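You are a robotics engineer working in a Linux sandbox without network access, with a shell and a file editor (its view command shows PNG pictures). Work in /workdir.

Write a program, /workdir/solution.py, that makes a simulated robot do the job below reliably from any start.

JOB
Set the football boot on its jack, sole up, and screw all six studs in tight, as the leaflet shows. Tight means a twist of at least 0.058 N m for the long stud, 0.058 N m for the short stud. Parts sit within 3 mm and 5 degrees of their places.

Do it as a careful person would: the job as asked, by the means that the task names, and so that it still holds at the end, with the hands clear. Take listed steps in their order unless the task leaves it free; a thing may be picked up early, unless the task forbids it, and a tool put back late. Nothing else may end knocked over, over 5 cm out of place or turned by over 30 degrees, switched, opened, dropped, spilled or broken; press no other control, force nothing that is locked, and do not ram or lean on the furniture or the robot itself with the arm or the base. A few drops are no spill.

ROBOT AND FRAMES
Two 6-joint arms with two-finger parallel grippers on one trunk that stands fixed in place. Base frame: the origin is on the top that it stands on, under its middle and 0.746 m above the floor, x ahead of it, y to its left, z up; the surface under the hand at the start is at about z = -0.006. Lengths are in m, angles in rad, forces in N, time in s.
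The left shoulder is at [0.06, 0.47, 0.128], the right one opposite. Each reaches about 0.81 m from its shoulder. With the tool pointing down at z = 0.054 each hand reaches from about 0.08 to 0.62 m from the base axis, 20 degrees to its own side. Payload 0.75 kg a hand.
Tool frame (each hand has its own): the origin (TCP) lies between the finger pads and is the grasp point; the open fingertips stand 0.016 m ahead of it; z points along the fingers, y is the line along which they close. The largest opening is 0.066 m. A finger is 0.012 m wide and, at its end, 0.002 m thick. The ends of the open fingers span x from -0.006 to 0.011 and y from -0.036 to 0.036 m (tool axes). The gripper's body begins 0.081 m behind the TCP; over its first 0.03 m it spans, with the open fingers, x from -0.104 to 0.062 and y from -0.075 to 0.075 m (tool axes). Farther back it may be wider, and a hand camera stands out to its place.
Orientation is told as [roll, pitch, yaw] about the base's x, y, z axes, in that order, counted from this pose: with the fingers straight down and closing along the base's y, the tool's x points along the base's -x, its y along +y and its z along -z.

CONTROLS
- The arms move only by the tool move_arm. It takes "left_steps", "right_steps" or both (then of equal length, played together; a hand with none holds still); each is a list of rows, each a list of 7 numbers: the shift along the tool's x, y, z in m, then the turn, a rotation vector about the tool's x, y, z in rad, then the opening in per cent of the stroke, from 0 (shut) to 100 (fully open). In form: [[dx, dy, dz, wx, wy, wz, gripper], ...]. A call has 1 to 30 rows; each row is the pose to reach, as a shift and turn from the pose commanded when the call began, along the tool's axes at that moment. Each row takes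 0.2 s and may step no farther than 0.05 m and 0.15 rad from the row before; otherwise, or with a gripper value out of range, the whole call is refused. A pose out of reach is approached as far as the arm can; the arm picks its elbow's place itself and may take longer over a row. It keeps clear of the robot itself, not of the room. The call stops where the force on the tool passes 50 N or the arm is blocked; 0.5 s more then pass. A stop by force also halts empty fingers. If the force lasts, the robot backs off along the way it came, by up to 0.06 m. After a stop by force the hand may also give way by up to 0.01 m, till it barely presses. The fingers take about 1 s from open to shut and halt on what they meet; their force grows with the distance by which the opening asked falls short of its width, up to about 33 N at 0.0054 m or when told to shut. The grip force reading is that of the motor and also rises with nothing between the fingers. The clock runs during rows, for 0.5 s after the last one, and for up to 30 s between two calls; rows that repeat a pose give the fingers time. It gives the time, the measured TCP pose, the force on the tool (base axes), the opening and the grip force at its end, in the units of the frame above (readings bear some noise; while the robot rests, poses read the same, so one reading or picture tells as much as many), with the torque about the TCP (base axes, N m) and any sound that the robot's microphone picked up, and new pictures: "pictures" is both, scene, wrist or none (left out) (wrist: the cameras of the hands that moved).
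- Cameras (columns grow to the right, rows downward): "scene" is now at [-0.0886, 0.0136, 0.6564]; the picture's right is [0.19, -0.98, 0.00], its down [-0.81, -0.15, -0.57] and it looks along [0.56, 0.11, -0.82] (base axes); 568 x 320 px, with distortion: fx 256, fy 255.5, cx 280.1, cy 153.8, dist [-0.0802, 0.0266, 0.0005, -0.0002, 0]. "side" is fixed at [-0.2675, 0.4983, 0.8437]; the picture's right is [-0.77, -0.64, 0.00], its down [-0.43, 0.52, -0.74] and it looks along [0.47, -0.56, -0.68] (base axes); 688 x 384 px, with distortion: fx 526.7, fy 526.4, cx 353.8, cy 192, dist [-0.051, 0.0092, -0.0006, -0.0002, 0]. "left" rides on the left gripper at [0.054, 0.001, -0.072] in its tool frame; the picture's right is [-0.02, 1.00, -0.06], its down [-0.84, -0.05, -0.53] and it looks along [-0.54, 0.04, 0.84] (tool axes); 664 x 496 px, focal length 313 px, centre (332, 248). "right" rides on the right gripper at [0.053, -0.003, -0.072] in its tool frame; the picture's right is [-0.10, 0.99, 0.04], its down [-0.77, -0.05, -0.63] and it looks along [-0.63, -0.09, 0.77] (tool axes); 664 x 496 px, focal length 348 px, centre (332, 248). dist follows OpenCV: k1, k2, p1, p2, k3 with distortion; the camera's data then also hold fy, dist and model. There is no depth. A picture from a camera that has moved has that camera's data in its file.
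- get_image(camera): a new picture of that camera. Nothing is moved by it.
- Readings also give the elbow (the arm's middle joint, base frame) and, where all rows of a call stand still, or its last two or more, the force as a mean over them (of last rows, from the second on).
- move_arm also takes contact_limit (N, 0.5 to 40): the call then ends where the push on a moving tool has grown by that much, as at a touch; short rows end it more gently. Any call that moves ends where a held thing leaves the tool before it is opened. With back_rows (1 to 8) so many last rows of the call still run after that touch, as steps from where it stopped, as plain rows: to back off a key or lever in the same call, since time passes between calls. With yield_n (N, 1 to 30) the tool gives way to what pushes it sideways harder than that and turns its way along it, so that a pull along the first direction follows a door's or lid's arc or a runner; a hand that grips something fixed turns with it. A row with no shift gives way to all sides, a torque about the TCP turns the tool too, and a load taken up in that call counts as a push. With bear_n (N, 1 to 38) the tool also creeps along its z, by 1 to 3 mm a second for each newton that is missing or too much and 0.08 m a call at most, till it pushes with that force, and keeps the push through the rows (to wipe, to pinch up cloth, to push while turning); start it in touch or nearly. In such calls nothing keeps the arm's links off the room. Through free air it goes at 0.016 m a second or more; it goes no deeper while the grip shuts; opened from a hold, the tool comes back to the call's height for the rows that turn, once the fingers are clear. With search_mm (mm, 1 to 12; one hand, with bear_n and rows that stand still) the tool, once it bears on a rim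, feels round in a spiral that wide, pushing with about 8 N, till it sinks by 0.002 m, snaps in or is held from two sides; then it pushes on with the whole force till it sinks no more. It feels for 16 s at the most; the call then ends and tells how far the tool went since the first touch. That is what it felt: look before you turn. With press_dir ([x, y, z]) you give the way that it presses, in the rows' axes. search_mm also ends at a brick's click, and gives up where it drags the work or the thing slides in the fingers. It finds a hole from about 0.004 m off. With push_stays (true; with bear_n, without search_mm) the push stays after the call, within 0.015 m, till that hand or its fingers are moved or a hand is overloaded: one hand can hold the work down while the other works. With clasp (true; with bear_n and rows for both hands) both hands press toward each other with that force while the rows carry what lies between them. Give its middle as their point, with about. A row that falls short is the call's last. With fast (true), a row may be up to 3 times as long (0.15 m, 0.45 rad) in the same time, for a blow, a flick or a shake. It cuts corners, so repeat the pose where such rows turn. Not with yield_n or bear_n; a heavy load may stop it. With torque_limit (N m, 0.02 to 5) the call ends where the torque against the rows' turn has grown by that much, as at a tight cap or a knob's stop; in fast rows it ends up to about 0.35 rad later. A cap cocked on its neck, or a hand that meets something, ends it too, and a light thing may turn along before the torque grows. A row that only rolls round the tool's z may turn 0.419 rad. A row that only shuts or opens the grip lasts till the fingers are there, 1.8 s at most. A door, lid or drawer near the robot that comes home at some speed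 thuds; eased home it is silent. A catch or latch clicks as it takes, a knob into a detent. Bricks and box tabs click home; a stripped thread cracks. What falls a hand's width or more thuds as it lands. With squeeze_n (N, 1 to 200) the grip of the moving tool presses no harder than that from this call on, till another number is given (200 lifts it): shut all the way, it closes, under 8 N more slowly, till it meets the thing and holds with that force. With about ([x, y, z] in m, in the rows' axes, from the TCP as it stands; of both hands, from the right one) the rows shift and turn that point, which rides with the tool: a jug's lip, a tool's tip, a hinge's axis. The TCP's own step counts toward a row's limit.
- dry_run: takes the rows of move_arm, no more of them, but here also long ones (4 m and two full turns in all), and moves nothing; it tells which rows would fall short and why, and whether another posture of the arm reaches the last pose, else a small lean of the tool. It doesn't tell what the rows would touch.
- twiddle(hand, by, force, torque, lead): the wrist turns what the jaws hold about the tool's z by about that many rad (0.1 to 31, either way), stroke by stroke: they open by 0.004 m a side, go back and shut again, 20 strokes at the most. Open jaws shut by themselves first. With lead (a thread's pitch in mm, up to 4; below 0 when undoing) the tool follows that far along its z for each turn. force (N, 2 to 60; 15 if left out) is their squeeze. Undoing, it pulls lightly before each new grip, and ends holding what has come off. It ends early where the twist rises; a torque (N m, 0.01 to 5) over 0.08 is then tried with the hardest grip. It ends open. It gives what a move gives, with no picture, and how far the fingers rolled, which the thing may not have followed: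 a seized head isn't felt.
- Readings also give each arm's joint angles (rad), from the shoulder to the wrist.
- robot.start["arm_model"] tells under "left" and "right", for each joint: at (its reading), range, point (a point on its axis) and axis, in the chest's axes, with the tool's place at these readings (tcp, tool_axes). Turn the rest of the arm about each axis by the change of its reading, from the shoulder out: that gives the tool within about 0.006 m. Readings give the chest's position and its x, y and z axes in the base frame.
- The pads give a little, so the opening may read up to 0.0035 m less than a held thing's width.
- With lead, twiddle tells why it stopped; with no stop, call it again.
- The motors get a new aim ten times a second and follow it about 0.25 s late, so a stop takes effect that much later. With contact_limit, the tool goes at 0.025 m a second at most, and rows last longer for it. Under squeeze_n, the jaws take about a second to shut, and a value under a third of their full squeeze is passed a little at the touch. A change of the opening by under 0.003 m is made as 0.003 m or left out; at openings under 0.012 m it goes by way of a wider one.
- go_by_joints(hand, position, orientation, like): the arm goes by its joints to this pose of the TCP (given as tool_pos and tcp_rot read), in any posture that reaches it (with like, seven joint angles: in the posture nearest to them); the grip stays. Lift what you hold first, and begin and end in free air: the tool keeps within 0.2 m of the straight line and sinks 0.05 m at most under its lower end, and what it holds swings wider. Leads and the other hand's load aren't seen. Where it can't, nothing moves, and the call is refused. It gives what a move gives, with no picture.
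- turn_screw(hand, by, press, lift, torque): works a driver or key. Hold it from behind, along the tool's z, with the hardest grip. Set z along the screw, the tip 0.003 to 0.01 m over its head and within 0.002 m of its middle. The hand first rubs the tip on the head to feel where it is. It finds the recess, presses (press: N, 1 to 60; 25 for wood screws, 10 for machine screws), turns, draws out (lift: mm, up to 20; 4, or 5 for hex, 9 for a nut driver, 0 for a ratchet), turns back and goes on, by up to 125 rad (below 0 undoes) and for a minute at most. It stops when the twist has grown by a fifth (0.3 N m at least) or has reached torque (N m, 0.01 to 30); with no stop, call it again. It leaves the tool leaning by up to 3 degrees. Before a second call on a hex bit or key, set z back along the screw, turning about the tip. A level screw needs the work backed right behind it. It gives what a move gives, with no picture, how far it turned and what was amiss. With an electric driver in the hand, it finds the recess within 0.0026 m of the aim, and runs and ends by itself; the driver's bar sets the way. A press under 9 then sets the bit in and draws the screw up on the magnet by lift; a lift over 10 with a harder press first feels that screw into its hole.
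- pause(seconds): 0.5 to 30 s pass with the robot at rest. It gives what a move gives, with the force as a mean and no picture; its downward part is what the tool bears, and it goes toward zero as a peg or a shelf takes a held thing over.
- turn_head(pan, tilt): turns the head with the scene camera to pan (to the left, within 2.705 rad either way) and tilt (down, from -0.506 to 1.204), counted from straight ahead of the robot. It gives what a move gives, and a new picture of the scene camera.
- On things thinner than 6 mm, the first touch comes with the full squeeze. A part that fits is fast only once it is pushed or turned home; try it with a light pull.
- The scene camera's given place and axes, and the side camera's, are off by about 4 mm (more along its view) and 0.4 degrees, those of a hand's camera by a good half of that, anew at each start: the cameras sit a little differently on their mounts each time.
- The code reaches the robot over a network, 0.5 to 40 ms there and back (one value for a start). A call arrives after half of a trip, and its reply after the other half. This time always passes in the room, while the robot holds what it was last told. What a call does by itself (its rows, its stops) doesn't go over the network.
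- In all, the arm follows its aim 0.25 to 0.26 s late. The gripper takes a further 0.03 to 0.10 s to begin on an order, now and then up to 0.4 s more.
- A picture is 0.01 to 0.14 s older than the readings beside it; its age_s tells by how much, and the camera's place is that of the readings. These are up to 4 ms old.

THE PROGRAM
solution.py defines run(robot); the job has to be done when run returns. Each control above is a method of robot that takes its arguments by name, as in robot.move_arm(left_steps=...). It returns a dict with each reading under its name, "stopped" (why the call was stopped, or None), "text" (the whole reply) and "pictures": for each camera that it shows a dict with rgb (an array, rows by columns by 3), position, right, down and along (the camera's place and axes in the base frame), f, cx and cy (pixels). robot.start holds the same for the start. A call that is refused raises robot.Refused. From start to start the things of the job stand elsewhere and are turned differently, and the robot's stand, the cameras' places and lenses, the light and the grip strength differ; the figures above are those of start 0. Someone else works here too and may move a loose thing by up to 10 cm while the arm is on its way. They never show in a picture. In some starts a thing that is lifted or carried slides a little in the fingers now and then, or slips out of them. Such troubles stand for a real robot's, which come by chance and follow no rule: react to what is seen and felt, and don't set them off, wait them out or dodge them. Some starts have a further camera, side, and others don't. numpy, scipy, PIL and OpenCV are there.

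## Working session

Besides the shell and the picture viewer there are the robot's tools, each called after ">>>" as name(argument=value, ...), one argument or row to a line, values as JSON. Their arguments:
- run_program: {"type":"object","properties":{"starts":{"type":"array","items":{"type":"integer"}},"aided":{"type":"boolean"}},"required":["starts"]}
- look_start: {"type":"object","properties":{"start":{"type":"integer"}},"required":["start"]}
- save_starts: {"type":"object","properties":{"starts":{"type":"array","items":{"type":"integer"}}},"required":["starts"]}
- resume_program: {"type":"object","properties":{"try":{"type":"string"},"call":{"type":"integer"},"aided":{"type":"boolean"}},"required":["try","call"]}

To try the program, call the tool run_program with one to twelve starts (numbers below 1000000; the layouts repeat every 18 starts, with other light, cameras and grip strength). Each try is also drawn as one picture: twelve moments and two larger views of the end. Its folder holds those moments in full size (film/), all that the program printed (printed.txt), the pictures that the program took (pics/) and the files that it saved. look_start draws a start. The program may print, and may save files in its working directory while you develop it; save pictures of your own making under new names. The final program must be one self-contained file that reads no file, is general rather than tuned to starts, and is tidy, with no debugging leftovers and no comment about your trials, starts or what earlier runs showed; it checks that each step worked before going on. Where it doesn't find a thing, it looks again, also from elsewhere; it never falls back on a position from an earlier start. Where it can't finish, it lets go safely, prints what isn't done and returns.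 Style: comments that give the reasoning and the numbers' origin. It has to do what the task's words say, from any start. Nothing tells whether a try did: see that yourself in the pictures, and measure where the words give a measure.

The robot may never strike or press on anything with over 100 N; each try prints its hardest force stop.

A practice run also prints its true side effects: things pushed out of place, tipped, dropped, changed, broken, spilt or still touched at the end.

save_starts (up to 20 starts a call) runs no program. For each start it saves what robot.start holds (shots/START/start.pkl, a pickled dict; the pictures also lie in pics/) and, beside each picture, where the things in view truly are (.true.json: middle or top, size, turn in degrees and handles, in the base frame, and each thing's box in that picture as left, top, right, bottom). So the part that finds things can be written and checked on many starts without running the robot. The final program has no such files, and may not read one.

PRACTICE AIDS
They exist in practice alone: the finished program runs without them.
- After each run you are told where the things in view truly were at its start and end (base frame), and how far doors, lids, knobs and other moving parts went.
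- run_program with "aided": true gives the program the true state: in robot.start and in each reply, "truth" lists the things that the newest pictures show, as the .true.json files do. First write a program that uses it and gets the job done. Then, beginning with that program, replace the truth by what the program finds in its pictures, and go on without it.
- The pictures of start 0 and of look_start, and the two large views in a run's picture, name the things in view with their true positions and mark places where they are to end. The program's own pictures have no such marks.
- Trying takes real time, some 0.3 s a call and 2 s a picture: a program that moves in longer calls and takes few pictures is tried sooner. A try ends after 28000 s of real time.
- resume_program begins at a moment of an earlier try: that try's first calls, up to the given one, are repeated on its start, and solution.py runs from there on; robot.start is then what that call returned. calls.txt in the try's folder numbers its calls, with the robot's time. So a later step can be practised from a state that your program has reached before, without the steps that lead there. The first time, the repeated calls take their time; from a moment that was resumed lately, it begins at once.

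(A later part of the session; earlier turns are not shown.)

```bash
cd /workdir && cat src/00_head.py src/10_geometry.py src/20_arm.py
```

```text
"""Set the football boot on its jack, sole up, and screw its six studs in tight."""

import itertools
import math

import cv2
import numpy as np
from scipy import ndimage
from scipy.optimize import least_squares
from scipy.spatial.transform import Rotation

MM = 0.001
UP = np.array([0.0, 0.0, 1.0])
RANDOM = np.random.default_rng(0)


class Trouble(Exception):
    """A step did not work; the message says which."""


# ---------------------------------------------------------------- geometry
# A pose is a 4 x 4 matrix that takes a thing's own frame into the base frame.

def unit(v):
    v = np.asarray(v, float)
    return v / np.maximum(np.linalg.norm(v, axis=-1, keepdims=True), 1e-12)


def length(v):
    return float(np.linalg.norm(v))


def rot_y(angle):
    c, s = math.cos(angle), math.sin(angle)
    return np.array([[c, 0, s], [0, 1, 0], [-s, 0, c]])


def rot_z(angle):
    c, s = math.cos(angle), math.sin(angle)
    return np.array([[c, -s, 0], [s, c, 0], [0, 0, 1]])


def turn(vector):
    return Rotation.from_rotvec(vector).as_matrix()


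def turn_of(matrix):
    return Rotation.from_matrix(matrix[:3, :3]).as_rotvec()


def pose(axes=np.eye(3), at=(0, 0, 0)):
    matrix = np.eye(4)
    matrix[:3, :3], matrix[:3, 3] = axes, at
    return matrix


def shift(by):
    return pose(at=by)


def inverse(matrix):
    return pose(matrix[:3, :3].T, -matrix[:3, :3].T @ matrix[:3, 3])


def carry(matrix, points):
    """Points of a thing's own frame, in the frame that its pose is given in."""
    return np.asarray(points) @ matrix[:3, :3].T + matrix[:3, 3]


def axes_from(z, x):
    """Axes with this z, and with x as near to the given one as can be."""
    z = unit(z)
    y = unit(np.cross(z, x))
    return np.column_stack([np.cross(y, z), y, z])


def heading(vector):
    return math.atan2(vector[1], vector[0])


def angle_between(a, b):
    return math.acos(np.clip(unit(a) @ unit(b), -1, 1))


def between(a, b, part):
    axes = a[:3, :3] @ turn(part * turn_of(inverse(a) @ b))
    return pose(axes, a[:3, 3] + part * (b[:3, 3] - a[:3, 3]))


def straight(a, b, step, turn_step=0.12):
    """Poses on the straight way from a to b, a itself left out."""
    way = inverse(a) @ b
    count = max(1, math.ceil(max(length(way[:3, 3]) / step, length(turn_of(way)) / turn_step)))
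    return [between(a, b, k / count) for k in range(1, count + 1)]


def varied(matrix, changes):
    """One pose for each row of changes: a shift and a turn, in the pose's own axes."""
    steps = np.tile(np.eye(4), (len(changes), 1, 1))
    steps[:, :3, 3], steps[:, :3, :3] = changes[:, :3], turn(changes[:, 3:6])
    return matrix @ steps


def grid(*axes):
    return np.stack(np.meshgrid(*axes, indexing="ij"), -1)


def climb(score, start, spread, rounds=8, count=120):
    """Maximise a score of many rows of numbers at once, by sampling round the best ones."""
    best, spread = np.array(start, float), np.array(spread, float)
    middle, top = best, -np.inf
    for _ in range(rounds):
        trials = middle + spread * RANDOM.standard_normal((count, len(best)))
        trials[0], trials[1] = best, middle
        values = score(trials)
        elite = trials[np.argsort(-values)[:max(5, count // 12)]]
        best, middle, top = elite[0], elite.mean(0), values.max()
        spread = 0.35 * spread + 0.65 * elite.std(0)
    return best, float(top)


# -------------------------------------------------------------- kinematics
# Links and ranges are those of robot.start["arm_model"]. The six angles are waist, shoulder,
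# elbow, forearm roll, wrist bend and wrist roll, counted as the right arm counts them.

SHOULDER = {"left": np.array([0.06, 0.47, 0.128]), "right": np.array([0.06, -0.47, 0.128])}
UPPER_ARM, CRANK, FOREARM, HAND = 0.3059, 0.196, 0.3, 0.1998
# Inside the true ranges, and off the stretched elbow and wrist, where the arm is ill to steer.
LOWEST = np.array([-2.9, -1.6, 0.5, -2.85, 0.3, -2.85])
HIGHEST = np.array([2.9, 1.15, 3.0, 2.85, 2.08, 2.85])
OPEN = 0.066


def chain(side, q):
    """The elbow, the wrist and the tool's pose at these joint angles."""
    waist = rot_z(q[0])
    elbow = SHOULDER[side] + UPPER_ARM * (waist @ rot_y(q[1] + CRANK))[:, 2]
    forearm = waist @ rot_y(q[1] + q[2])
    wrist = elbow + FOREARM * forearm[:, 2]
    tool = forearm @ rot_z(q[3]) @ rot_y(q[4]) @ rot_z(q[5])
    return elbow, wrist, pose(tool, wrist + HAND * tool[:, 2])


def tool_pose(side, q):
    return chain(side, q)[2]


def joints_for(side, tool):
    """The joint angles for a tool pose, elbow up; out of reach, the elbow comes out straight."""
    wrist = tool[:3, 3] - HAND * tool[:3, 2] - SHOULDER[side]
    cosine = (wrist @ wrist - UPPER_ARM ** 2 - FOREARM ** 2) / (2 * UPPER_ARM * FOREARM)
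    bend = math.acos(min(1, max(-1, cosine)))
    lean = (math.atan2(math.hypot(wrist[0], wrist[1]), wrist[2])
            - math.atan2(FOREARM * math.sin(bend), UPPER_ARM + FOREARM * math.cos(bend)))
    rest = (rot_z(heading(wrist)) @ rot_y(lean + bend)).T @ tool[:3, :3]
    return np.array([heading(wrist), lean - CRANK, bend + CRANK, heading(rest[:, 2]),
                     math.acos(min(1, max(-1, rest[2, 2]))), math.atan2(rest[2, 1], -rest[2, 0])])


def in_range(q):
    return bool(np.all(q >= LOWEST) and np.all(q <= HIGHEST))


def awkwardness(q):
    """0 for an easy posture; grows by 1 for each joint that is at the end of its range."""
    room = np.minimum(q - LOWEST, HIGHEST - q)
    return float(np.sum(np.clip(1 - room / 0.5, 0, None) ** 2) + 0.05 * q[3] ** 2)


# --------------------------------------------------------------- obstacles

def box(frame, low, high, rounding=0.0):
    """A solid between two corners in a frame, its upright edges rounded by this radius."""
    low, high = np.array(low, float), np.array(high, float)
    return frame @ shift((low + high) / 2), (high - low) / 2, rounding


def rod(a, b, radius):
    frame = pose(axes_from(np.subtract(b, a), [0.3, 1, 0.1]), a)
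    return box(frame, [-radius, -radius, 0], [radius, radius, length(np.subtract(b, a))], radius)


class Solids:
    """Boxes, packed so that many points are tested against all of them at once."""

    def __init__(self, boxes):
        backs = np.array([inverse(frame) for frame, _, _ in boxes])
        self.axes, self.offsets = backs[:, :3, :3], backs[:, :3, 3:]
        self.halves = np.array([half for _, half, _ in boxes])[:, :, None]
        self.roundings = np.array([rounding for _, _, rounding in boxes])[:, None]

    def local(self, points):
        return self.axes @ np.reshape(points, (-1, 3)).T + self.offsets

    def distance(self, points):
        """From each point to the nearest solid; negative inside one."""
        x, y, z = (np.abs(self.local(points)) - self.halves).transpose(1, 0, 2)
        x, y = x + self.roundings, y + self.roundings
        flat = np.where((x > 0) & (y > 0), np.sqrt(x * x + y * y), np.maximum(x, y))
        flat -= self.roundings
        out = np.where((flat > 0) & (z > 0), np.sqrt(flat * flat + z * z), np.maximum(flat, z))
        return out.min(0)

    def hide(self, eye, points):
        """Which points have a solid between them and the eye."""
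        start = self.local(eye)
        way = self.local(points) - start + 1e-12
        first, second = (-self.halves - start) / way, (self.halves - start) / way
        enter, leave = np.minimum(first, second).max(1), np.maximum(first, second).min(1)
        return ((enter < leave) & (enter < 1) & (leave > 0)).any(0)


def finger_points(opening, sign):
    """Points on one finger in the tool frame: a wedge, as measured in pictures of the hand."""
    points = []
    for z in (16, 12, 8, 3, -3, -10, -18, -27, -37, -48, -60):
        low, high = -2 - 0.36 * (16 - z), 7.7 + 0.27 * (16 - z)
        outside = np.interp(z, [-60, -40, 0, 16], [29, 24, 7.8, 2.3])
        across = np.linspace(low, high, 3 + int((high - low) / 13))
        points += [(x, y, z) for x in across for y in (0.1 * min(16 - z, 40), outside)]
    return (np.array(points) * MM + [0, opening / 2, 0]) * [1, sign, 1]


def hand_balls(opening):
    """The hand as rows of x, y, z and radius in the tool frame."""
    fingers = np.vstack([finger_points(opening, 1), finger_points(opening, -1)])
    body = [(x, y, -98, 20) for x in (-18, 18) for y in (-60, -30, 0, 30, 60)]     # the rail
    body += [(53, 0, -72, 13), (45, 0, -88, 14)]                                   # the camera
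    body += [(x, y, z, 20) for x, z in ((-50, -110), (-86, -100), (-86, -130), (-50, -140))
             for y in (-12, 12)]                                                   # the bracket
    body += [(0, 0, z, 40) for z in (-135, -165, -200)]                            # the motors
    # The farther from the tip, the coarser the points lie, so they get some thickness there.
    return np.vstack([np.column_stack([fingers, 0.06 * (0.016 - fingers[:, 2])]),
                      np.array(body) * MM])


def moved_balls(frame, balls):
    return np.column_stack([carry(frame, balls[:, :3]), balls[:, 3]])


# -------------------------------------------------------------------- arms

# How far each joint's command must lead it before it moves (rad), from slow to-and-fro steps.
FRICTION = np.array([3.5, 10.5, 6.5, 2.5, 1.5, 6.0]) * 0.001
NO_LOAD = np.zeros((0, 4))


class Arm:
    """One arm, steered by where its tool truly is.

    The joints read wrong by constant offsets, and the two long links bend a little with
    reach; `errors` holds these (6 + 2 numbers) and the camera's error on its bracket (6).
    A command must also lead the reading by the joint's sag and friction.
    """

    def __init__(self, robot, side, obstacles):
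        self.robot, self.side, self.obstacles = robot, side, obstacles
        self.errors = np.zeros(14)
        self.opening = OPEN
        self.load = NO_LOAD       # balls round what is held, in the tool frame
        self.margin = 0.03        # kept free on the way; less once the errors are known
        self.read(robot.start)
        self.forget_command()

    def read(self, reply):
        self.reply = reply
        axes = Rotation.from_euler("xyz", reply[self.side + "_tcp_rot"]).as_matrix()
        self.as_read = pose(axes @ np.diag([-1, 1, -1]), reply[self.side + "_tool_pos"])
        self.q_read = joints_for(self.side, self.as_read)
        self.width = reply[self.side + "_width"]

    def forget_command(self):
        """The robot has moved its command by itself: count on from where the arm is."""
        self.command, self.sag = self.q_read.copy(), np.zeros(6)

    @staticmethod
    def joint_error(q, errors):
        outer = FOREARM * math.sin(q[1] + q[2])
        reach = UPPER_ARM * math.sin(q[1] + CRANK) + outer
        return errors[:6] + [0, errors[6] * (reach - 0.4), errors[7] * (outer - 0.28), 0, 0, 0]

    @property
    def q(self):
        return self.q_read + self.joint_error(self.q_read, self.errors)

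    @property
    def tool(self):
        return tool_pose(self.side, self.q)

    def send(self, commands, **options):
        """Play joint commands as rows; gives the reason if the robot stopped them."""
        for first in range(0, len(commands), 30):
            part = commands[first:first + 30]
            back = inverse(tool_pose(self.side, self.command))
            ways = [back @ tool_pose(self.side, q) for q in part]
            grip = min(100.0, 100 * self.opening / OPEN)
            rows = [[*map(float, way[:3, 3]), *map(float, turn_of(way)), grip] for way in ways]
            self.read(self.robot.move_arm(**{self.side + "_steps": rows}, **options))
            self.command = part[-1]
            if self.reply["stopped"] or "bear_n" in options:
                self.forget_command()
                return self.reply["stopped"]
        return None

    def follow(self, path, free=True, **options):
        """Go through these true joint angles. In free air, the lag that is left tells the sag."""
        before = last = self.q_read
        lead = np.clip(self.command - self.q_read - self.sag, -FRICTION, FRICTION)
        commands = []
        for q in path:
            wanted = q - self.joint_error(q - self.errors[:6], self.errors)
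            # Steps of 3 mrad and more take up all the friction; smaller ones only a share.
            lead = np.clip(lead + (wanted - last) * FRICTION / 0.0015, -FRICTION, FRICTION)
            commands.append(wanted + self.sag + lead)
            last = wanted
        stopped = self.send(commands + commands[-1:], **options)
        if free and not stopped:
            lead, moved = self.command - self.q_read - self.sag, self.q_read - before
            expected = np.where(np.abs(moved) > 0.002, self.command - last - self.sag,
                                np.clip(lead, -FRICTION, FRICTION))
            self.sag += 0.8 * (lead - expected)
        return stopped

    def line(self, goal, step=0.015, **options):
        path = [joints_for(self.side, tool) for tool in straight(self.tool, goal, step)]
        return self.follow(path, **options)

    def settle(self, goal, point=(0, 0, 0), within=1.0 * MM, along=1.5 * MM, tries=5):
        """Bring a point of the tool frame to where the goal pose has it; gives the miss.

        The wrist has far less friction than shoulder and elbow, so it alone makes the last
        corrections across the tool, at the price of a fraction of a degree.
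        """
        target = carry(goal, point)
        for _ in range(tries):
            tool = self.tool
            miss = tool[:3, :3].T @ (target - carry(tool, point))
            if abs(miss[2]) > along or length(turn_of(inverse(tool) @ goal)) > 0.03:
                self.line(goal)
            elif length(miss[:2]) > within:
                self.swing(miss, point)
            else:
                break
        return target - carry(self.tool, point)

    def swing(self, by, point, **options):
        """Move a point across the tool (tool axes) by turning the hand about the wrist."""
        swing = turn(np.array([-by[1], by[0], 0]) / (HAND + point[2]))
        goal = self.tool @ pose(swing, -HAND * UP) @ shift(HAND * UP)
        return self.follow([joints_for(self.side, goal)], **options)

    def grip(self, opening, **options):
        self.opening = opening
        self.send([self.command] * 2, **options)
        return self.width

    def clearance(self, q, solids, balls):
        """The least gap between the solids and this arm with these balls on its tool."""
        elbow, wrist, tool = chain(self.side, q)
        links = np.vstack([np.linspace(elbow, wrist, 7), (elbow + SHOULDER[self.side]) / 2])
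        gaps = solids.distance(np.vstack([carry(tool, balls[:, :3]), links]))
        return float(np.min(gaps - np.r_[balls[:, 3], [0.045] * len(links)]))

    def surroundings(self):
        return Solids(self.obstacles(self)), np.vstack([hand_balls(self.opening), self.load])

    def solids(self):
        """This arm as an obstacle to the other."""
        elbow, wrist, tool = chain(self.side, self.q)
        half = self.width / 2
        return [rod(SHOULDER[self.side], elbow, 0.05), rod(elbow, wrist, 0.045),
                box(tool, [-0.04, -0.04, -0.24], [0.04, 0.04, -0.08], 0.02),
                box(tool, [-0.106, -0.03, -0.16], [0.065, 0.03, -0.06]),
                box(tool, [-0.036, -0.077, -0.12], [0.036, 0.077, -0.06]),
                box(tool, [-0.024, -half - 0.03, -0.06], [0.033, half + 0.03, -0.02]),
                box(tool, [-0.012, -half - 0.015, -0.02], [0.021, half + 0.015, 0.016])]

    def route(self, goal):
        """Joint-space corners of a clear way to the goal, or None."""
        solids, balls = self.surroundings()
        start = self.q
        ends = [(q, self.clearance(q, solids, balls) - MM) for q in (start, goal)]

        def clear(q):
            # Next to an end that is itself tight, the way need only open out gradually.
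            needed = min(self.margin, *(gap + 0.03 * np.abs(q - end).max() for end, gap in ends))
            return self.clearance(q, solids, balls) >= needed

        def open_way(a, b):
            count = math.ceil(span(a, b) / 0.015) + 1
            return all(clear(a + (b - a) * part)
                       for part in RANDOM.permutation(np.linspace(0, 1, count)))

        def span(a, b):
            # About the farthest that any part of the arm goes: each joint's lever, in m.
            return float(np.abs(b - a) @ [0.5, 0.5, 0.4, 0.2, 0.2, 0.11])

        if open_way(start, goal):
            return [start, goal]
        trees = [[[start]], [[goal]]]
        for attempt in range(600):
            own, other = trees[attempt % 2], trees[1 - attempt % 2]
            wide = min(1.0, 0.15 + attempt / 200)
            q = start + (goal - start) * RANDOM.uniform(-0.1, 1.1)
            q += wide * RANDOM.standard_normal(6) * [0.5, 0.3, 0.4, 0.7, 0.5, 0.9]
            q[1:3] -= RANDOM.uniform(0, 0.25, 2)        # there is more room higher up
            q = np.clip(q, LOWEST, HIGHEST)
            branch = min(own, key=lambda path: span(path[-1], q))
            if not (clear(q) and open_way(branch[-1], q)):
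                continue
            own.append(branch + [q])
            for facing in sorted(other, key=lambda path: span(path[-1], q))[:3]:
                if open_way(q, facing[-1]):
                    corners = own[-1] + facing[::-1]
                    return corners[::-1] if attempt % 2 else corners
        return None

    def travel(self, goal, pace=1.0):
        """Go to a tool pose by a clear way."""
        q = joints_for(self.side, goal)
        corners = self.route(q) if length(tool_pose(self.side, q) - goal) < MM else None
        if corners is None:
            raise Trouble(f"the {self.side} arm finds no clear way")
        path = []
        for a, b in zip(corners, corners[1:]):
            fine = np.linspace(a, b, 201)
            tools = np.array([tool_pose(self.side, q) for q in fine])
            # Rows needed for each fine step, with room under the limits of 0.05 m and 0.15 rad.
            steps = np.diff(tools, axis=0)
            rows = np.maximum(np.linalg.norm(steps[:, :3, 3], axis=1) / 0.034,
                              np.linalg.norm(steps[:, :3, :3], axis=(1, 2)) / 2 ** 0.5 / 0.115)
            rows = np.r_[0, np.cumsum(np.maximum(rows, np.abs(b - a).max() / 200 / 0.25))] / pace
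            marks = np.linspace(0, rows[-1], math.ceil(rows[-1]) + 1)
            marks = np.r_[0.3 * marks[1:2], marks[1:]]      # a short first row takes up friction
            path += [a + (b - a) * part for part in np.interp(marks, rows, np.linspace(0, 1, 201))]
        stopped = self.follow(path) if path else None
        if stopped:
            raise Trouble(f"the {self.side} arm was stopped on its way: {stopped}")

    def park(self):
        """Out to its own side, where it hides nothing and is in nobody's way."""
        place = SHOULDER[self.side] + [0.24, 0, 0.14]
        if length(self.tool[:3, 3] - place) > 0.04:
            self.travel(pose(np.diag([-1.0, 1, -1]), place))
```

```bash
cd /workdir && cat src/30_view.py src/40_bench.py
```

```text
# ---------------------------------------------------------------- pictures

def sample(image, pixels):
    """The image between its pixels, 0 outside it. A pixel's middle lies at + 0.5."""
    flat = np.clip(pixels, -9, 9999).astype(np.float32).reshape(-1, 2) - 0.5
    count = len(flat)
    flat = np.pad(flat, ((0, 512 - count % 512), (0, 0))).reshape(-1, 512, 2)
    values = cv2.remap(image, flat, None, cv2.INTER_LINEAR)
    return values.reshape(-1, *image.shape[2:])[:count].reshape(pixels.shape[:-1] + image.shape[2:])


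def blur(image, sigma):
    return cv2.GaussianBlur(image.astype(np.float32), (0, 0), sigma)


def redness(rgb):
    return np.log((rgb[..., 0] + 8.0) / (rgb[..., 1] + 8.0))


def is_orange(rgb):
    # Wood is at most half as far from grey as the studs' plastic is.
    red, green, blue = np.moveaxis(rgb.astype(np.float32), -1, 0)
    return (red > 1.45 * green) & (red > 3.2 * blue) & (red > 50)


def is_blue(rgb):
    red, green, blue = np.moveaxis(rgb.astype(np.float32), -1, 0)
    return (blue > 1.55 * red + 10) & (blue > 1.22 * green + 5)


class View:
    """A picture with its camera. A hand camera's place follows the arm's known errors."""

    def __init__(self, picture, arm=None):
        self.rgb, self.arm = np.ascontiguousarray(picture["rgb"], np.uint8), arm
        self.focal = np.array([picture["f"], picture.get("fy", picture["f"])])
        self.centre = np.array([picture["cx"], picture["cy"]])
        self.radial = picture.get("dist", (0, 0))[:2]       # the other terms are under 0.2 px
        axes = axes_from(picture["along"], picture["right"])
        self.camera = pose(axes, picture["position"])
        self.edge_maps = {}
        self.free = np.ones(self.rgb.shape[:2], np.uint8)   # 0 where the fingers are
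        if arm:
            self.q_read, self.width = arm.q_read, arm.width
            self.bracket = inverse(arm.as_read) @ self.camera
            self.place(arm.errors)
            self.mask_fingers()

    def place(self, errors):
        self.tool = tool_pose(self.arm.side, self.q_read + Arm.joint_error(self.q_read, errors))
        self.mount = self.bracket @ pose(cv2.Rodrigues(errors[11:14])[0], errors[8:11])
        self.camera = self.tool @ self.mount

    def mask_fingers(self):
        self.free[:] = 1
        for sign in (1, -1):
            pixels = self.project(carry(self.tool, finger_points(self.width, sign)))
            hull = cv2.convexHull(np.clip(pixels, -3000, 3000).astype(np.int32))
            cv2.fillConvexPoly(self.free, hull, 0)
        self.free = cv2.erode(self.free, np.ones((7, 7), np.uint8), borderValue=0)

    @property
    def eye(self):
        return self.camera[:3, 3]

    def project(self, points):
        local = (np.asarray(points) - self.eye) @ self.camera[:3, :3]
        flat = local[..., :2] / np.maximum(local[..., 2:], 1e-3)
        if self.radial[0]:
            square = np.minimum(np.sum(flat ** 2, -1, keepdims=True), 3)
            flat = flat * (1 + self.radial[0] * square + self.radial[1] * square ** 2)
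        return self.centre + self.focal * flat

    def ray(self, pixels):
        flat = bent = (np.asarray(pixels) - self.centre) / self.focal
        for _ in range(5):
            square = np.sum(flat ** 2, -1, keepdims=True)
            flat = bent / (1 + self.radial[0] * square + self.radial[1] * square ** 2)
        return unit(np.concatenate([flat, np.ones_like(square)], -1)) @ self.camera[:3, :3].T

    def on_level(self, pixels, height):
        ray = self.ray(pixels)
        return self.eye + ray * (height - self.eye[2]) / np.minimum(ray[..., 2:], -1e-3)

    def pixels_per_m(self, point):
        return self.focal[0] / max((point - self.eye) @ self.camera[:3, 2], 0.01)

    def sees(self, points, solids=None):
        points = np.asarray(points)
        seen = sample(self.free, self.project(points)) > 0
        seen &= (points - self.eye) @ self.camera[:3, 2] > 0.02
        return seen & ~solids.hide(self.eye, points).reshape(seen.shape) if solids else seen

    def colours(self, points):
        return sample(self.rgb, self.project(points))

    def edge_map(self, sigma):
        """Colour edges as vectors at twice their normal's angle, 0 to 1 long.

        Each is measured against the strongest edge close by, so a faint outline counts
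        nearly as much as a glint, and grain (some 2 grey levels a pixel) hardly at all.
        """
        if sigma not in self.edge_maps:
            smooth = blur(16 * np.sqrt(self.rgb.astype(np.float32)), sigma)
            dx, dy = (cv2.Scharr(smooth, -1, *way) / 32 for way in ((1, 0), (0, 1)))
            xx, yy, xy = (dx * dx).sum(2), (dy * dy).sum(2), (dx * dy).sum(2)
            size = np.sqrt(xx + yy) + 1e-6
            near = cv2.dilate(size, np.ones((2 * round(2 * sigma) + 1,) * 2, np.uint8))
            weight = 1 / (size * (near + 3.5 / sigma))
            self.edge_maps[sigma] = np.dstack([(xx - yy) * weight, 2 * xy * weight])
        return self.edge_maps[sigma]

    def edge_match(self, poses, points, ways, sigma):
        """For each pose and model edge point, -1 to 1: how well an edge runs along it there."""
        axes, at = poses[:, :3, :3].transpose(0, 2, 1), poses[:, None, :3, 3]
        pixels = self.project(points @ axes + at)
        way = unit(self.project((points + 0.2 * MM * ways) @ axes + at) - pixels)
        found = sample(self.edge_map(sigma), pixels)
        return (found[..., 0] * (way[..., 1] ** 2 - way[..., 0] ** 2)
                - found[..., 1] * 2 * way[..., 0] * way[..., 1])

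    def spots(self, darkness, radii, least):
        """The middles of round spots in an image of darkness, the plainest first."""
        layers = []
        for radius in radii:
            smooth = blur(darkness, radius * 0.7)
            xx, yy, xy = (cv2.Sobel(smooth, -1, *way) / 4 for way in ((2, 0), (0, 2), (1, 1)))
            # The smaller curvature: large on a spot, but not along a line or an edge.
            layers.append((-(xx + yy) / 2 - np.hypot((xx - yy) / 2, xy)) * radius ** 2)
        strength = np.max(layers, 0) * self.free
        peak = (strength == cv2.dilate(strength, np.ones((9, 9), np.uint8))) & (strength > least)
        rows, columns = np.nonzero(peak)
        order = np.argsort(-strength[rows, columns])[:60]
        return np.column_stack([columns, rows])[order] + 0.5


def outline(corners, spacing, closed=True):
    """Evenly spaced points along a line through these corners, and its direction at each."""
    corners = np.array(corners, float)
    if closed:
        corners = np.vstack([corners, corners[:1]])
    sides = np.diff(corners, axis=0)
    ends = np.r_[0, np.cumsum(np.linalg.norm(sides, axis=1))]
    count = max(2, round(ends[-1] / spacing))
    marks = (np.arange(count) + 0.5) * ends[-1] / count
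    side = np.searchsorted(ends, marks) - 1
    ways = unit(sides[side])
    return corners[side] + ways * (marks - ends[side])[:, None], ways


def ring(radius, height=0.0, corners=36, phase=0.0):
    angles = phase + np.arange(corners) * 2 * math.pi / corners
    return np.column_stack([radius * np.cos(angles), radius * np.sin(angles),
                            np.full(corners, height)])


def joined(outlines):
    return tuple(np.vstack(part) for part in zip(*outlines))


def find_shape(view, frame, edges, reach):
    """The pixel of a small shape's origin, sought this many pixels round its expected place.

    Gives the pixel and how well the shape fits there (0 to 1).
    """
    points, ways = edges
    across = view.camera[:3, :2].T / view.pixels_per_m(frame[:3, 3])

    def score(offsets, sigma=0.8):
        poses = np.tile(frame, (len(offsets), 1, 1))
        poses[:, :3, 3] += offsets @ across
        return view.edge_match(poses, points, ways, sigma).mean(1)

    steps = np.arange(-reach, reach + 0.1, 1.0)
    offsets = grid(steps, steps).reshape(-1, 2)
    best, fit = climb(score, offsets[np.argmax(score(offsets))], [0.5, 0.5], 4, 40)
    return view.project(frame[:3, 3] + best @ across), fit


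def match_pattern(view, points, spots, reach, within):
    """Pair known points with spots, allowing for a camera that points off by `reach` rad.

    Two pairs fix a shift, turn and small zoom of the picture; the one that brings most points
    to `within` pixels of a spot wins. Gives {index of the point: pixel}.
    """
    as_complex = np.array([1, 1j])
    expected, found = view.project(points) @ as_complex, spots @ as_complex
    near = [np.nonzero(np.abs(found - pixel) < reach * view.focal[0])[0] for pixel in expected]
    best, pairs = 0, {}
    for i, j in itertools.combinations(range(len(points)), 2):
        for a, b in itertools.product(near[i], near[j]):
            zoom = (found[b] - found[a]) / (expected[j] - expected[i])
            if abs(zoom - 1) > 1.3 * reach:
                continue
            gaps = np.abs((found[a] + zoom * (expected - expected[i]))[:, None] - found)
            value = (np.clip(1.5 - 0.5 * gaps.min(1) / within, 0, None) @ (gaps.min(1) < within)
                     - abs(found[a] - expected[i]) / view.focal[0])
            if value > best:
                best = value
                pairs = {k: spots[row.argmin()] for k, row in enumerate(gaps) if row.min() < within}
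    return pairs


# ------------------------------------------------------------ jack and rack
# Sizes are in mm, measured in calibrated pictures of a set whose rack holes are 49 mm apart.
# Jack, rack, boot and studs share one scale, which is found with the calibration.
# The jack's frame: on the table under the middle of its plate, x toward the toe cradle.

PLATE, RACK = (93, 53, 9.8), (42, 73.5, 15.7)       # half length, half width, height
BOLTS = np.array([(x, y, 12.5) for x in (-78.3, 78.3) for y in (-39.2, 39.2)])
RACK_HOLES = np.array([(x, y, RACK[2]) for x in (-24.5, 24.5) for y in (-49, 0, 49)])
PIN = np.array([-48.5, -0.5, 47.5])                 # the pin's tip
SEAT = 30.0                                         # height of the shoulder under the pin
# The leaflet, in m: an A3 sheet that leans back from its lower edge.
SHEET = np.array([(0, -0.21, 0), (0, 0.21, 0), (0.134, 0.21, 0.265), (0.134, -0.21, 0.265)])


def flat_poses(rows, height):
    """Level poses from rows of x, y and heading."""
    zero = np.zeros(len(rows))
    return varied(np.eye(4), np.column_stack([rows[:, :2], zero + height, zero, zero, rows[:, 2]]))


def mean_under(view, image, poses, points):
    places = points @ poses[:, :3, :3].transpose(0, 2, 1) + poses[:, None, :3, 3]
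    return sample(image.astype(np.float32), view.project(places)).mean(1)


def rim(size, wider):
    x, y = size[0] + wider, size[1] + wider
    return outline([(x, y, size[2]), (-x, y, size[2]), (-x, -y, size[2]), (x, -y, size[2])],
                   10)[0] * MM


def warmth(rgb, table):
    """0 on the table, toward 1 on wood, whatever the colour cast."""
    def warm(colour):
        return redness(colour) + np.log((colour[..., 0] + 8.0) / (colour[..., 2] + 8.0))
    return np.clip((warm(rgb) - warm(table)) / 0.7, 0, 1)


def table_colour(view):
    places = grid(np.arange(0.08, 0.42, 0.01), np.arange(-0.35, 0.35, 0.01), [0]).reshape(-1, 3)
    seen = view.sees(places)
    return np.median(view.colours(places[seen]) if seen.any() else view.rgb[0], 0)


def fingertip_edges(opening):
    """The outline of both fingertips as the hand's own camera sees it."""
    lines = [((-7.1, 1.5, 2), (-2, 0, 16)), ((-2, 0, 16), (7.7, 0, 16)),
             ((7.7, 2.3, 16), (11.3, 7.05, 2))]
    return joined(outline((np.array(line) * MM + [0, opening / 2, 0]) * [1, sign, 1], MM, False)
                  for line in lines for sign in (1, -1))


def fingertip_offset(view):
    """How far the camera truly sits from its given place, told by the open fingertips."""
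    edges, tool = fingertip_edges(view.width), view.camera @ inverse(view.bracket)

    def score(offsets, sigma=0.7):
        poses = varied(tool, np.column_stack([offsets, 0 * offsets]))
        return view.edge_match(poses, *edges, sigma).mean(1)

    offsets = grid(*[np.arange(-8, 8.1) * MM] * 3).reshape(-1, 3)
    best, _ = climb(lambda rows: score(rows, 1.5), offsets[np.argmax(score(offsets, 2.5))], [MM] * 3)
    return -climb(score, best, [0.3 * MM] * 3)[0]


class Bench:
    """Where jack, rack and leaflet stand; and the arms' errors, which are solved with them."""

    # What each unknown may be expected to be off by: an arm's errors, then `numbers`.
    ARM_SPREAD = np.array([0.03, 0.015, 0.02, 0.06, 0.06, 0.08, 0.015, 0.015]
                          + [0.00025] * 3 + [0.005] * 3)
    SPREAD = np.array([0.012, 0.012, 0.006, 0.03, 0.04, 0.012, 0.003, 0.01])

    def __init__(self, arms):
        self.arms = arms
        self.numbers = self.guess = None    # jack x, y, z, heading; scale; rack x, y, heading
        self.leaflet = None
        self.sightings = {}                 # view: {landmark's index: pixel}
        self.camera_offsets = {arm: [] for arm in arms}

    @staticmethod
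    def frames(numbers):
        jack = pose(rot_z(numbers[3]), numbers[:3])
        return jack, jack @ pose(rot_z(numbers[7]), [numbers[5], numbers[6], 0])

    jack = property(lambda self: self.frames(self.numbers)[0])
    rack = property(lambda self: self.frames(self.numbers)[1])
    table = property(lambda self: self.numbers[2])
    mm = property(lambda self: self.numbers[4] * MM)    # one of the model's mm, in m

    def landmarks(self, numbers):
        """The six rack holes, then the four bolts."""
        jack, rack = self.frames(numbers)
        mm = numbers[4] * MM
        return np.vstack([carry(rack, RACK_HOLES * mm), carry(jack, BOLTS * mm)])

    def ground(self, points):
        """The height of what lies under these points: table, plate or rack."""
        height = np.full(np.shape(points)[:-1], self.table)
        for frame, size in ((self.jack, PLATE), (self.rack, RACK)):
            local = np.abs(carry(inverse(frame), points)[..., :2]) / self.mm
            height = np.where((local < size[:2]).all(-1), self.table + size[2] * self.mm, height)
        return height

    def solids(self):
        base = np.eye(4)
        # The trunk with its leaning mast, and the arms' feet.
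        solids = [box(base, [-0.06, -0.06, 0], [0.06, 0.06, 0.1], 0.06),
                  rod([0, 0, 0.05], [-0.15, 0, 0.45], 0.04)]
        for shoulder in SHOULDER.values():
            solids += [box(shift(shoulder), [-0.22, -0.115, -0.14], [0.125, 0.115, -0.105]),
                       box(shift(shoulder), [-0.09, -0.09, -0.14], [0.09, 0.09, 0.04], 0.09)]
        if self.numbers is None:
            return solids + [box(base, [-1, -1, -1], [1, 1, 0.02]),
                             box(base, [0.05, -0.35, 0], [0.8, 0.4, 0.12])]
        solids.append(box(base, [-1, -1, -1], [1, 1, self.table]))
        if self.leaflet is not None:
            sheet = self.leaflet @ pose(axes_from(SHEET[3] - SHEET[0], [1, 0, 0]))
            solids += [box(sheet, [-0.006, -0.218, 0], [0.03, 0.218, 0.305]),
                       box(self.leaflet, [0.05, -0.218, 0], [0.2, 0.218, 0.1]),
                       box(self.leaflet, [0.1, -0.218, 0], [0.2, 0.218, 0.21])]
        jack, mm = self.jack, self.mm
        parts = [(jack, (-PLATE[0], -PLATE[1], -9), PLATE, 14),
                 (self.rack, (-RACK[0], -RACK[1], -9), RACK, 6),
                 (jack, (50, -17, 0), (63, 6, 64), 0),          # the cradle's post,
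                 (jack, (52, -50, 62), (64, 40, 71), 0),        # its bar
                 (jack, (52, -50, 62), (64, -43, 101), 0),      # and its cheeks
                 (jack, (52, 33, 62), (64, 40, 101), 0)]
        cone = jack @ shift(PIN * [1, 1, 0] * mm)
        parts += [(cone, (-radius, -radius, 0), (radius, radius, top), radius)
                  for radius, top in ((20, 15), (17, 22), (14, SEAT), (4, PIN[2]))]
        return solids + [box(frame, np.array(low) * mm, np.array(high) * mm, rounding * mm)
                         for frame, low, high, rounding in parts]

    def find_roughly(self, view):
        """Jack and rack in the head's picture: a dark slab with a wooden one beside it."""
        table = table_colour(view)
        wood = warmth(view.rgb, table)
        dark = np.clip(2 * np.log((table[1] + 8) / (view.rgb[..., 1] + 8.0)), -0.5, 1)
        dark *= (1 - wood) * ~is_blue(view.rgb)

        def slab(image, size, rows, width):
            poses = flat_poses(rows, -0.005)
            return (mean_under(view, image, poses, rim(size, -width))
                    - mean_under(view, image, poses, rim(size, width)))

        rows = grid(np.arange(0.08, 0.56, 0.015), np.arange(-0.45, 0.45, 0.015),
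                    np.arange(0, math.pi, 0.2)).reshape(-1, 3)
        rack, rack_fit = climb(lambda rows: slab(wood, RACK, rows, 3) + slab(wood, RACK, rows, 7),
                               rows[np.argmax(slab(wood, RACK, rows, 14))], [0.007, 0.007, 0.1], 12)
        rows = np.array([(*(rack[:2] - apart * rot_z(way)[:2, 0]), way)
                         for way in (rack[2], rack[2] - math.pi)
                         for apart in np.arange(0.14, 0.3, 0.005)])
        jack, jack_fit = climb(lambda rows: slab(dark, PLATE, rows, 4) + slab(dark, PLATE, rows, 8),
                               rows[np.argmax(slab(dark, PLATE, rows, 10))], [0.004, 0.004, 0.02])
        if rack_fit < 0.7 or jack_fit < 0.2:
            return False
        self.guess = np.array([*jack[:2], -0.005, jack[2], 0.98, length((rack - jack)[:2]), 0, 0])
        self.numbers = self.guess.copy()
        return True

    def find_leaflet(self, view):
        """The leaflet in the head's picture: far more red light than the green table gives."""
        white = np.clip(np.log((view.rgb[..., 0] + 8.0) / (table_colour(view)[0] + 8)) / 0.45, 0, 1)
        edge = outline(SHEET, 0.025)[0]
        outward = unit(edge - SHEET.mean(0))

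        def score(rows, width):
            poses = flat_poses(rows, self.table)
            return (mean_under(view, white, poses, edge - width * outward)
                    - mean_under(view, white, poses, edge + width * outward))

        rows = grid(np.arange(0.24, 0.7, 0.02), np.arange(-0.4, 0.4, 0.02),
                    np.arange(-0.9, 0.9, 0.1)).reshape(-1, 3)
        starts = rows[np.argsort(-score(rows, 0.02))[:4]]
        best, fit = max((climb(lambda rows: score(rows, 0.004) + score(rows, 0.01), start,
                               [0.012, 0.012, 0.05], 10) for start in starts), key=lambda r: r[1])
        if fit > 0.6:
            self.leaflet = flat_poses(best[None], self.table)[0]
        return fit > 0.6

    def note_holes(self, view, reach):
        """Pick the rack's holes out of a picture whose camera may point well off."""
        holes = self.landmarks(self.numbers)[:6]
        radius = 2.5 * MM * view.pixels_per_m(holes.mean(0))
        wood = blur(warmth(view.rgb, table_colour(view)), 3 * radius)
        spots = view.spots(-np.log(view.rgb[..., 0] + 20.0), radius * np.array([0.6, 0.9, 1.3]),
                           np.where(wood > 0.6, 0.08, np.inf))
        pairs = match_pattern(view, holes, spots, reach, 3 + 25 * reach)
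        # The pattern, slid on by one hole, would still match four.
        if len(pairs) >= 5:
            self.sightings[view] = pairs
            self.camera_offsets[view.arm].append(fingertip_offset(view))
        return len(pairs) >= 5

    def note_landmarks(self, view, reach, solids):
        """Find each landmark exactly, within this many pixels of where it is expected."""
        view.place(view.arm.errors)
        shapes = [ring(2.55)] * 6 + [ring(5.3, corners=6, phase=math.pi / 2)] * 4
        places = self.landmarks(self.numbers)
        found = {}
        for index, (place, shape) in enumerate(zip(places, shapes)):
            if view.sees(place + ring(5, 0.5, 6) * MM, solids).all():
                pixel, fit = find_shape(view, pose(self.jack[:3, :3], place),
                                        outline(shape * self.mm, 0.7 * MM), reach)
                if fit > 0.36:
                    found[index] = pixel
        self.sightings[view] = found

    def misses(self, view, errors, places):
        view.place(errors)
        seen = self.sightings[view]
        # A bolt's shiny head is found less exactly than a hole.
        weights = np.where(np.array(list(seen)) < 6, 1, 0.5)[:, None]
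        return (weights * (view.project(places[list(seen)]) - list(seen.values()))).ravel()

    def solve(self, rounds=4):
        """Adjust the arms' errors and the bench to all sightings; gives the median miss in px."""
        spread = np.r_[np.tile(self.ARM_SPREAD, 2), self.SPREAD]
        prior = np.r_[np.zeros(28), self.guess]
        for k, arm in enumerate(self.arms):
            if self.camera_offsets[arm]:
                prior[14 * k + 8:14 * k + 11] = np.median(self.camera_offsets[arm], 0)
        x = np.r_[self.arms[0].errors, self.arms[1].errors, self.numbers]
        # The fingertips fix where the camera is as seen from them, 0.1 m along its view, so
        # a turn of the camera has to come with the matching shift.
        mixing = np.eye(36)
        for k in (0, 14):
            mixing[k + 8:k + 11, k + 11:k + 14] = np.cross(np.eye(3), [-0.05, 0, 0.085]).T
        weighted = mixing / spread[:, None]
        for count in range(rounds):
            normal, slope, all_misses = weighted.T @ weighted, weighted.T @ weighted @ (x - prior), []
            places = self.landmarks(x[28:])
            nudged = [self.landmarks(x[28:] + 1e-5 * step) for step in np.eye(8)]
            for view in filter(self.sightings.get, self.sightings):
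                own = 14 * self.arms.index(view.arm) + np.arange(14)
                columns = [self.misses(view, x[own] + 1e-5 * step, places) for step in np.eye(14)]
                columns += [self.misses(view, x[own], others) for others in nudged]
                miss = self.misses(view, x[own], places)
                jacobian, used = (np.array(columns) - miss).T / 1e-5, np.r_[own, 28:36]
                # Good sightings agree to 0.3 px; wild ones lose their weight round by round.
                weights = 1 / 0.3 ** 2 / (1 + (miss / max(0.7, 20 / 5 ** count)) ** 2)
                normal[np.ix_(used, used)] += jacobian.T @ (weights[:, None] * jacobian)
                slope[used] += jacobian.T @ (weights * miss)
                all_misses += list(np.abs(miss))
            x = x - np.linalg.solve(normal, slope)
        self.arms[0].errors, self.arms[1].errors, self.numbers = x[:14], x[14:28], x[28:]
        for view in self.sightings:
            view.place(view.arm.errors)
        return float(np.median(all_misses)) if all_misses else math.inf
```

```bash
cd /workdir && cat src/70_job.py dev/dbg.py dev/e5.py dev/m.py
```

```text
# -------------------------------------------------------------- the workshop

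class Workshop:
    """The robot, all that it knows of the things before it, and its ways of looking."""

    def __init__(self, robot):
        self.robot = robot
        self.left, self.right = self.arms = [Arm(robot, side, self.obstacles)
                                             for side in ("left", "right")]
        self.brackets = {arm: View(robot.start["pictures"][arm.side], arm).bracket
                         for arm in self.arms}
        self.bench = Bench(self.arms)
        self.boot = None        # the boot's pose while it rests somewhere
        self.studs = []

    def other(self, arm):
        return self.left if arm is self.right else self.right

    def furniture(self):
        boot = [] if self.boot is None else boot_solids(self.boot, self.bench.mm)
        return self.bench.solids() + boot

    def obstacles(self, arm, but=None):
        studs = [stud.solid() for stud in self.studs if stud is not but]
        return self.furniture() + studs + self.other(arm).solids()

    def picture(self, arm):
        return View(self.robot.get_image(camera=arm.side)["pictures"][arm.side], arm)

    def overview(self, pan=0.0, tilt=0.98):
        return View(self.robot.turn_head(pan=pan, tilt=tilt)["pictures"]["scene"])

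    def viewpoints(self, arm, target, distances, slant, count=500, toward=-UP):
        """Reachable tool poses, with their joints, from which the camera has the target a
        little beyond its fingertips, looking at most `slant` off the given direction."""
        eye = self.brackets[arm][:3, 3]
        sight = axes_from([0.005, 0, 0.02] - eye, [1, 0, 0])
        middle = axes_from(toward, [1, 0.1, 0.1])
        found = []
        for _ in range(count):
            side, spin = RANDOM.uniform(-math.pi, math.pi, 2)
            looking = middle @ rot_z(side) @ rot_y(slant * RANDOM.uniform() ** 0.7) @ rot_z(spin)
            tool = pose(looking @ sight.T, target - RANDOM.uniform(*distances) * looking[:, 2])
            tool = tool @ shift(-eye)
            q = joints_for(arm.side, tool)
            if in_range(q):
                found.append((tool, q))
        return found

    def in_sight(self, arm, tool, points, solids):
        """Which points the hand's camera would see from this tool pose, fingers open."""
        camera = tool @ self.brackets[arm]
        x, y, z = carry(inverse(camera), points).T
        # Above the fingertips the whole width is free, below them only the gap.
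        framed = (np.abs(y) < 0.58 * z) & (np.abs(x) < np.where(y < -0.25 * z, 0.8, 0.25) * z)
        return framed & ~solids.hide(camera[:3, 3], points)

    def calibrate(self, arm, wanted=6):
        """Look at holes and bolts from very different postures and solve for the arm's errors."""
        bench, taken, views = self.bench, [], []
        for attempt in range(wanted + 6):
            marks = bench.landmarks(bench.numbers) + MM * UP
            solids, balls = arm.surroundings()

            def worth(choice):
                tool, q = choice
                seen = self.in_sight(arm, tool, marks, solids)
                novelty = min((length((q - other) * [2, 2, 1.5, 1, 1, 0.5]) for other in taken),
                              default=-length(q - arm.q))
                return 3 * seen[:6].all() + 0.2 * seen.sum() + novelty - awkwardness(q)

            choices = [choice for part in (0.15, 0.35, 0.5) for choice in self.viewpoints(
                arm, between(bench.rack, bench.jack, part)[:3, 3], (0.2, 0.4), 0.85)]
            # Till it is calibrated, the hand may be 15 mm and 8 degrees from where it is read.
            tool, q = next((choice for choice in sorted(choices, key=worth, reverse=True)
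                            if arm.clearance(choice[1], solids, balls) > arm.margin + 0.015),
                           (None, None))
            if tool is None:
                continue
            arm.travel(tool)
            taken.append(q)
            view = self.picture(arm)
            if bench.note_holes(view, 0.2 if len(views) < 2 else 0.08):
                bench.solve()
                holes = bench.sightings[view]
                bench.note_landmarks(view, 12, solids)
                bench.sightings[view] = holes | bench.sightings[view]
                bench.solve()
                views.append(view)
            if len(views) == wanted:
                arm.margin = 0.015
                return views
        raise Trouble(f"the {arm.side} hand's camera does not make out the rack's holes")

    def get_bearings(self):
        """Find jack, rack and leaflet and calibrate both arms; gives the pictures taken."""
        for arm in self.arms:
            arm.park()
        for pan, tilt in ((0, 0.98), (-0.3, 0.9), (0.3, 1.05)):
            overview = self.overview(pan, tilt)
            if self.bench.find_roughly(overview) and self.bench.find_leaflet(overview):
                break
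        if self.bench.numbers is None:
            raise Trouble("jack and rack are not to be seen")
        views = []
        for arm in (self.right, self.left):
            self.other(arm).park()
            views += self.calibrate(arm)
        for reach in (6, 2):
            for view in views:
                self.bench.note_landmarks(view, reach, Solids(self.furniture()))
            miss = self.bench.solve(6)
        if miss > 0.8:
            raise Trouble("the arms' calibration does not agree with the pictures")
        return views + [overview]



# ---- development only
import pickle, time, traceback, sys
np.set_printoptions(precision=2,suppress=True,linewidth=200)
_LOG=open('log.txt','w'); _T0=time.time(); _PICS=[]; _N=[0]; TRUTH=[None]
def say(*a): print('%4d %4.0f'%(_N[0],time.time()-_T0),*a,file=_LOG,flush=True)
class Spy:
    def __init__(s,r): s.r=r; s.start=r.start; s.Refused=r.Refused; TRUTH[0]=r.start.get('truth')
    def __getattr__(s,n):
        def f(**k):
            r=getattr(s.r,n)(**k); _N[0]+=1
            if r.get('truth'): TRUTH[0]=r['truth']
            ex=[l for l in r['text'].split('\n') if not l.startswith(('left_','right_','chest','head','time','truth','taken','pictures','scene','left:','right:')) and 'joints allow' not in l]
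            if ex and n!='get_image': say('   !',n,ex)
            return r
        return f
_vi=View.__init__
def _vinit(s,picture,arm=None):
    _vi(s,picture,arm); s.no=len(_PICS); cv2.imwrite('v%03d.png'%s.no,s.rgb[...,::-1])
    _PICS.append(dict(pic={k:v for k,v in picture.items() if k!='rgb'},side=arm and arm.side,reply=arm and {k:v for k,v in arm.reply.items() if k not in('pictures','truth')},errors=arm and arm.errors.copy(),truth=TRUTH[0],call=_N[0]))
View.__init__=_vinit
def near(p,name=''):
    if not TRUTH[0]: return None
    t=min([t for t in TRUTH[0] if name in t['name']],key=lambda t:length(np.array(t['centre'])-p)); return t['name'][:5],t['centre'],t['yaw'],t['tilt']
def dump(w,name='state.pkl'):
    pickle.dump(dict(pics=_PICS,errors=[a.errors for a in w.arms],numbers=w.bench.numbers,guess=w.bench.guess,leaflet=w.bench.leaflet,boot=w.boot,brackets=[w.brackets[a] for a in w.arms],
        sight={v.no:s for v,s in w.bench.sightings.items()},offs=[w.bench.camera_offsets[a] for a in w.arms],studs=[dict(s.__dict__) for s in w.studs]),open(name,'wb'))
def run(robot):
    w=Workshop(Spy(robot))
    try:
        views=w.get_bearings()
        say('miss',w.bench.solve(),w.bench.numbers*1e3,w.bench.guess*1e3); say('leaflet',carry(w.bench.leaflet,[0.0965,0,0])*1e3,np.degrees(heading(w.bench.leaflet[:3,0]))-90)
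        for a in w.arms: say(a.side,a.errors*1e3,np.array(w.bench.camera_offsets[a]).std(0)*1e3)
        say([list(s) for s in w.bench.sightings.values()])
    except Exception: say(traceback.format_exc())
    dump(w)
#!/usr/bin/env python3
# montage: m.py out cols scale files...
import sys,cv2,numpy as np,os
out,cols,sc=sys.argv[1],int(sys.argv[2]),float(sys.argv[3])
ims=[]
for f in sys.argv[4:]:
    crop=None
    if '@' in f: f,c=f.split('@'); crop=[int(x) for x in c.split(',')]
    im=cv2.imread(f)
    if crop: im=im[crop[1]:crop[3],crop[0]:crop[2]]
    im=cv2.resize(im,None,fx=sc,fy=sc,interpolation=cv2.INTER_AREA if sc<1 else cv2.INTER_CUBIC)
    cv2.putText(im,os.path.basename(f)[:-4],(4,14),0,0.5,(0,255,255),1)
    ims.append(im)
h=max(i.shape[0] for i in ims); w=max(i.shape[1] for i in ims)
rows=(len(ims)+cols-1)//cols
M=np.zeros((rows*h,cols*w,3),np.uint8)
for k,i in enumerate(ims): M[k//cols*h:k//cols*h+i.shape[0],k%cols*w:k%cols*w+i.shape[1]]=i
cv2.imwrite(out,M)
```

```bash
cd /workdir && ls runs runs/007_start0 start0/pics && rm -f dev/v.png && dev/m.py dev/v.png 4 0.6 runs/007_start0/v0*.png && cat shots/0/pics/000_scene.true.json | head -c 2500
```

```text
runs:
002_start0
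003_start0
003_start18
004_start0
005_start0
006_start0
007_start0
007_start3
007_start5

runs/007_start0:
calls.txt
film
film.png
log.txt
pics
printed.txt
solution.py
state.pkl
v000.png
v001.png
v002.png
v003.png
v004.png
v005.png
v006.png
v007.png
v008.png
v009.png
v010.png
v011.png
v012.png
v013.png
v014.png

start0/pics:
000_left.json
000_left.png
000_right.json
000_right.png
000_scene.json
000_scene.png
000_side.json
000_side.png
{"time_s": 0.0, "things": [{"name": "football boot", "centre": [0.278, 0.18, 0.034], "size": [0.182, 0.074, 0.08], "yaw": -162.0, "tilt": 180, "foot_top_z": [-0.006, 0.074], "box": [237, 135, 263, 200]}, {"name": "long stud", "centre": [0.246, -0.271, 0.002], "size": [0.015, 0.017, 0.023], "yaw": -180.0, "tilt": 90, "foot_top_z": [-0.006, 0.009], "box": [401, 203, 409, 211]}, {"name": "long stud", "centre": [0.353, -0.266, 0.002], "size": [0.015, 0.017, 0.023], "yaw": 103.0, "tilt": 90, "foot_top_z": [-0.006, 0.009], "box": [397, 170, 405, 177]}, {"name": "short stud", "centre": [0.303, 0.022, 0.011], "size": [0.015, 0.017, 0.02], "yaw": 146.0, "tilt": 90, "foot_top_z": [0.004, 0.019], "box": [300, 168, 306, 174]}, {"name": "short stud", "centre": [0.208, -0.091, 0.002], "size": [0.015, 0.017, 0.02], "yaw": 4.0, "tilt": 90, "foot_top_z": [-0.006, 0.009], "box": [336, 205, 343, 212]}, {"name": "short stud", "centre": [0.258, -0.304, 0.002], "size": [0.015, 0.017, 0.02], "yaw": -148.0, "tilt": 90, "foot_top_z": [-0.006, 0.009], "box": [414, 202, 421, 209]}, {"name": "short stud", "centre": [0.328, -0.309, 0.002], "size": [0.015, 0.017, 0.02], "yaw": -128.0, "tilt": 90, "foot_top_z": [-0.006, 0.009], "box": [413, 180, 420, 187]}, {"name": "leaflet", "centre": [0.494, -0.037, 0.127], "size": [0.42, 0.193, 0.265], "yaw": -77.0, "tilt": 0, "foot_top_z":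 [-0.006, 0.26], "box": [260, 46, 417, 153]}]}
```

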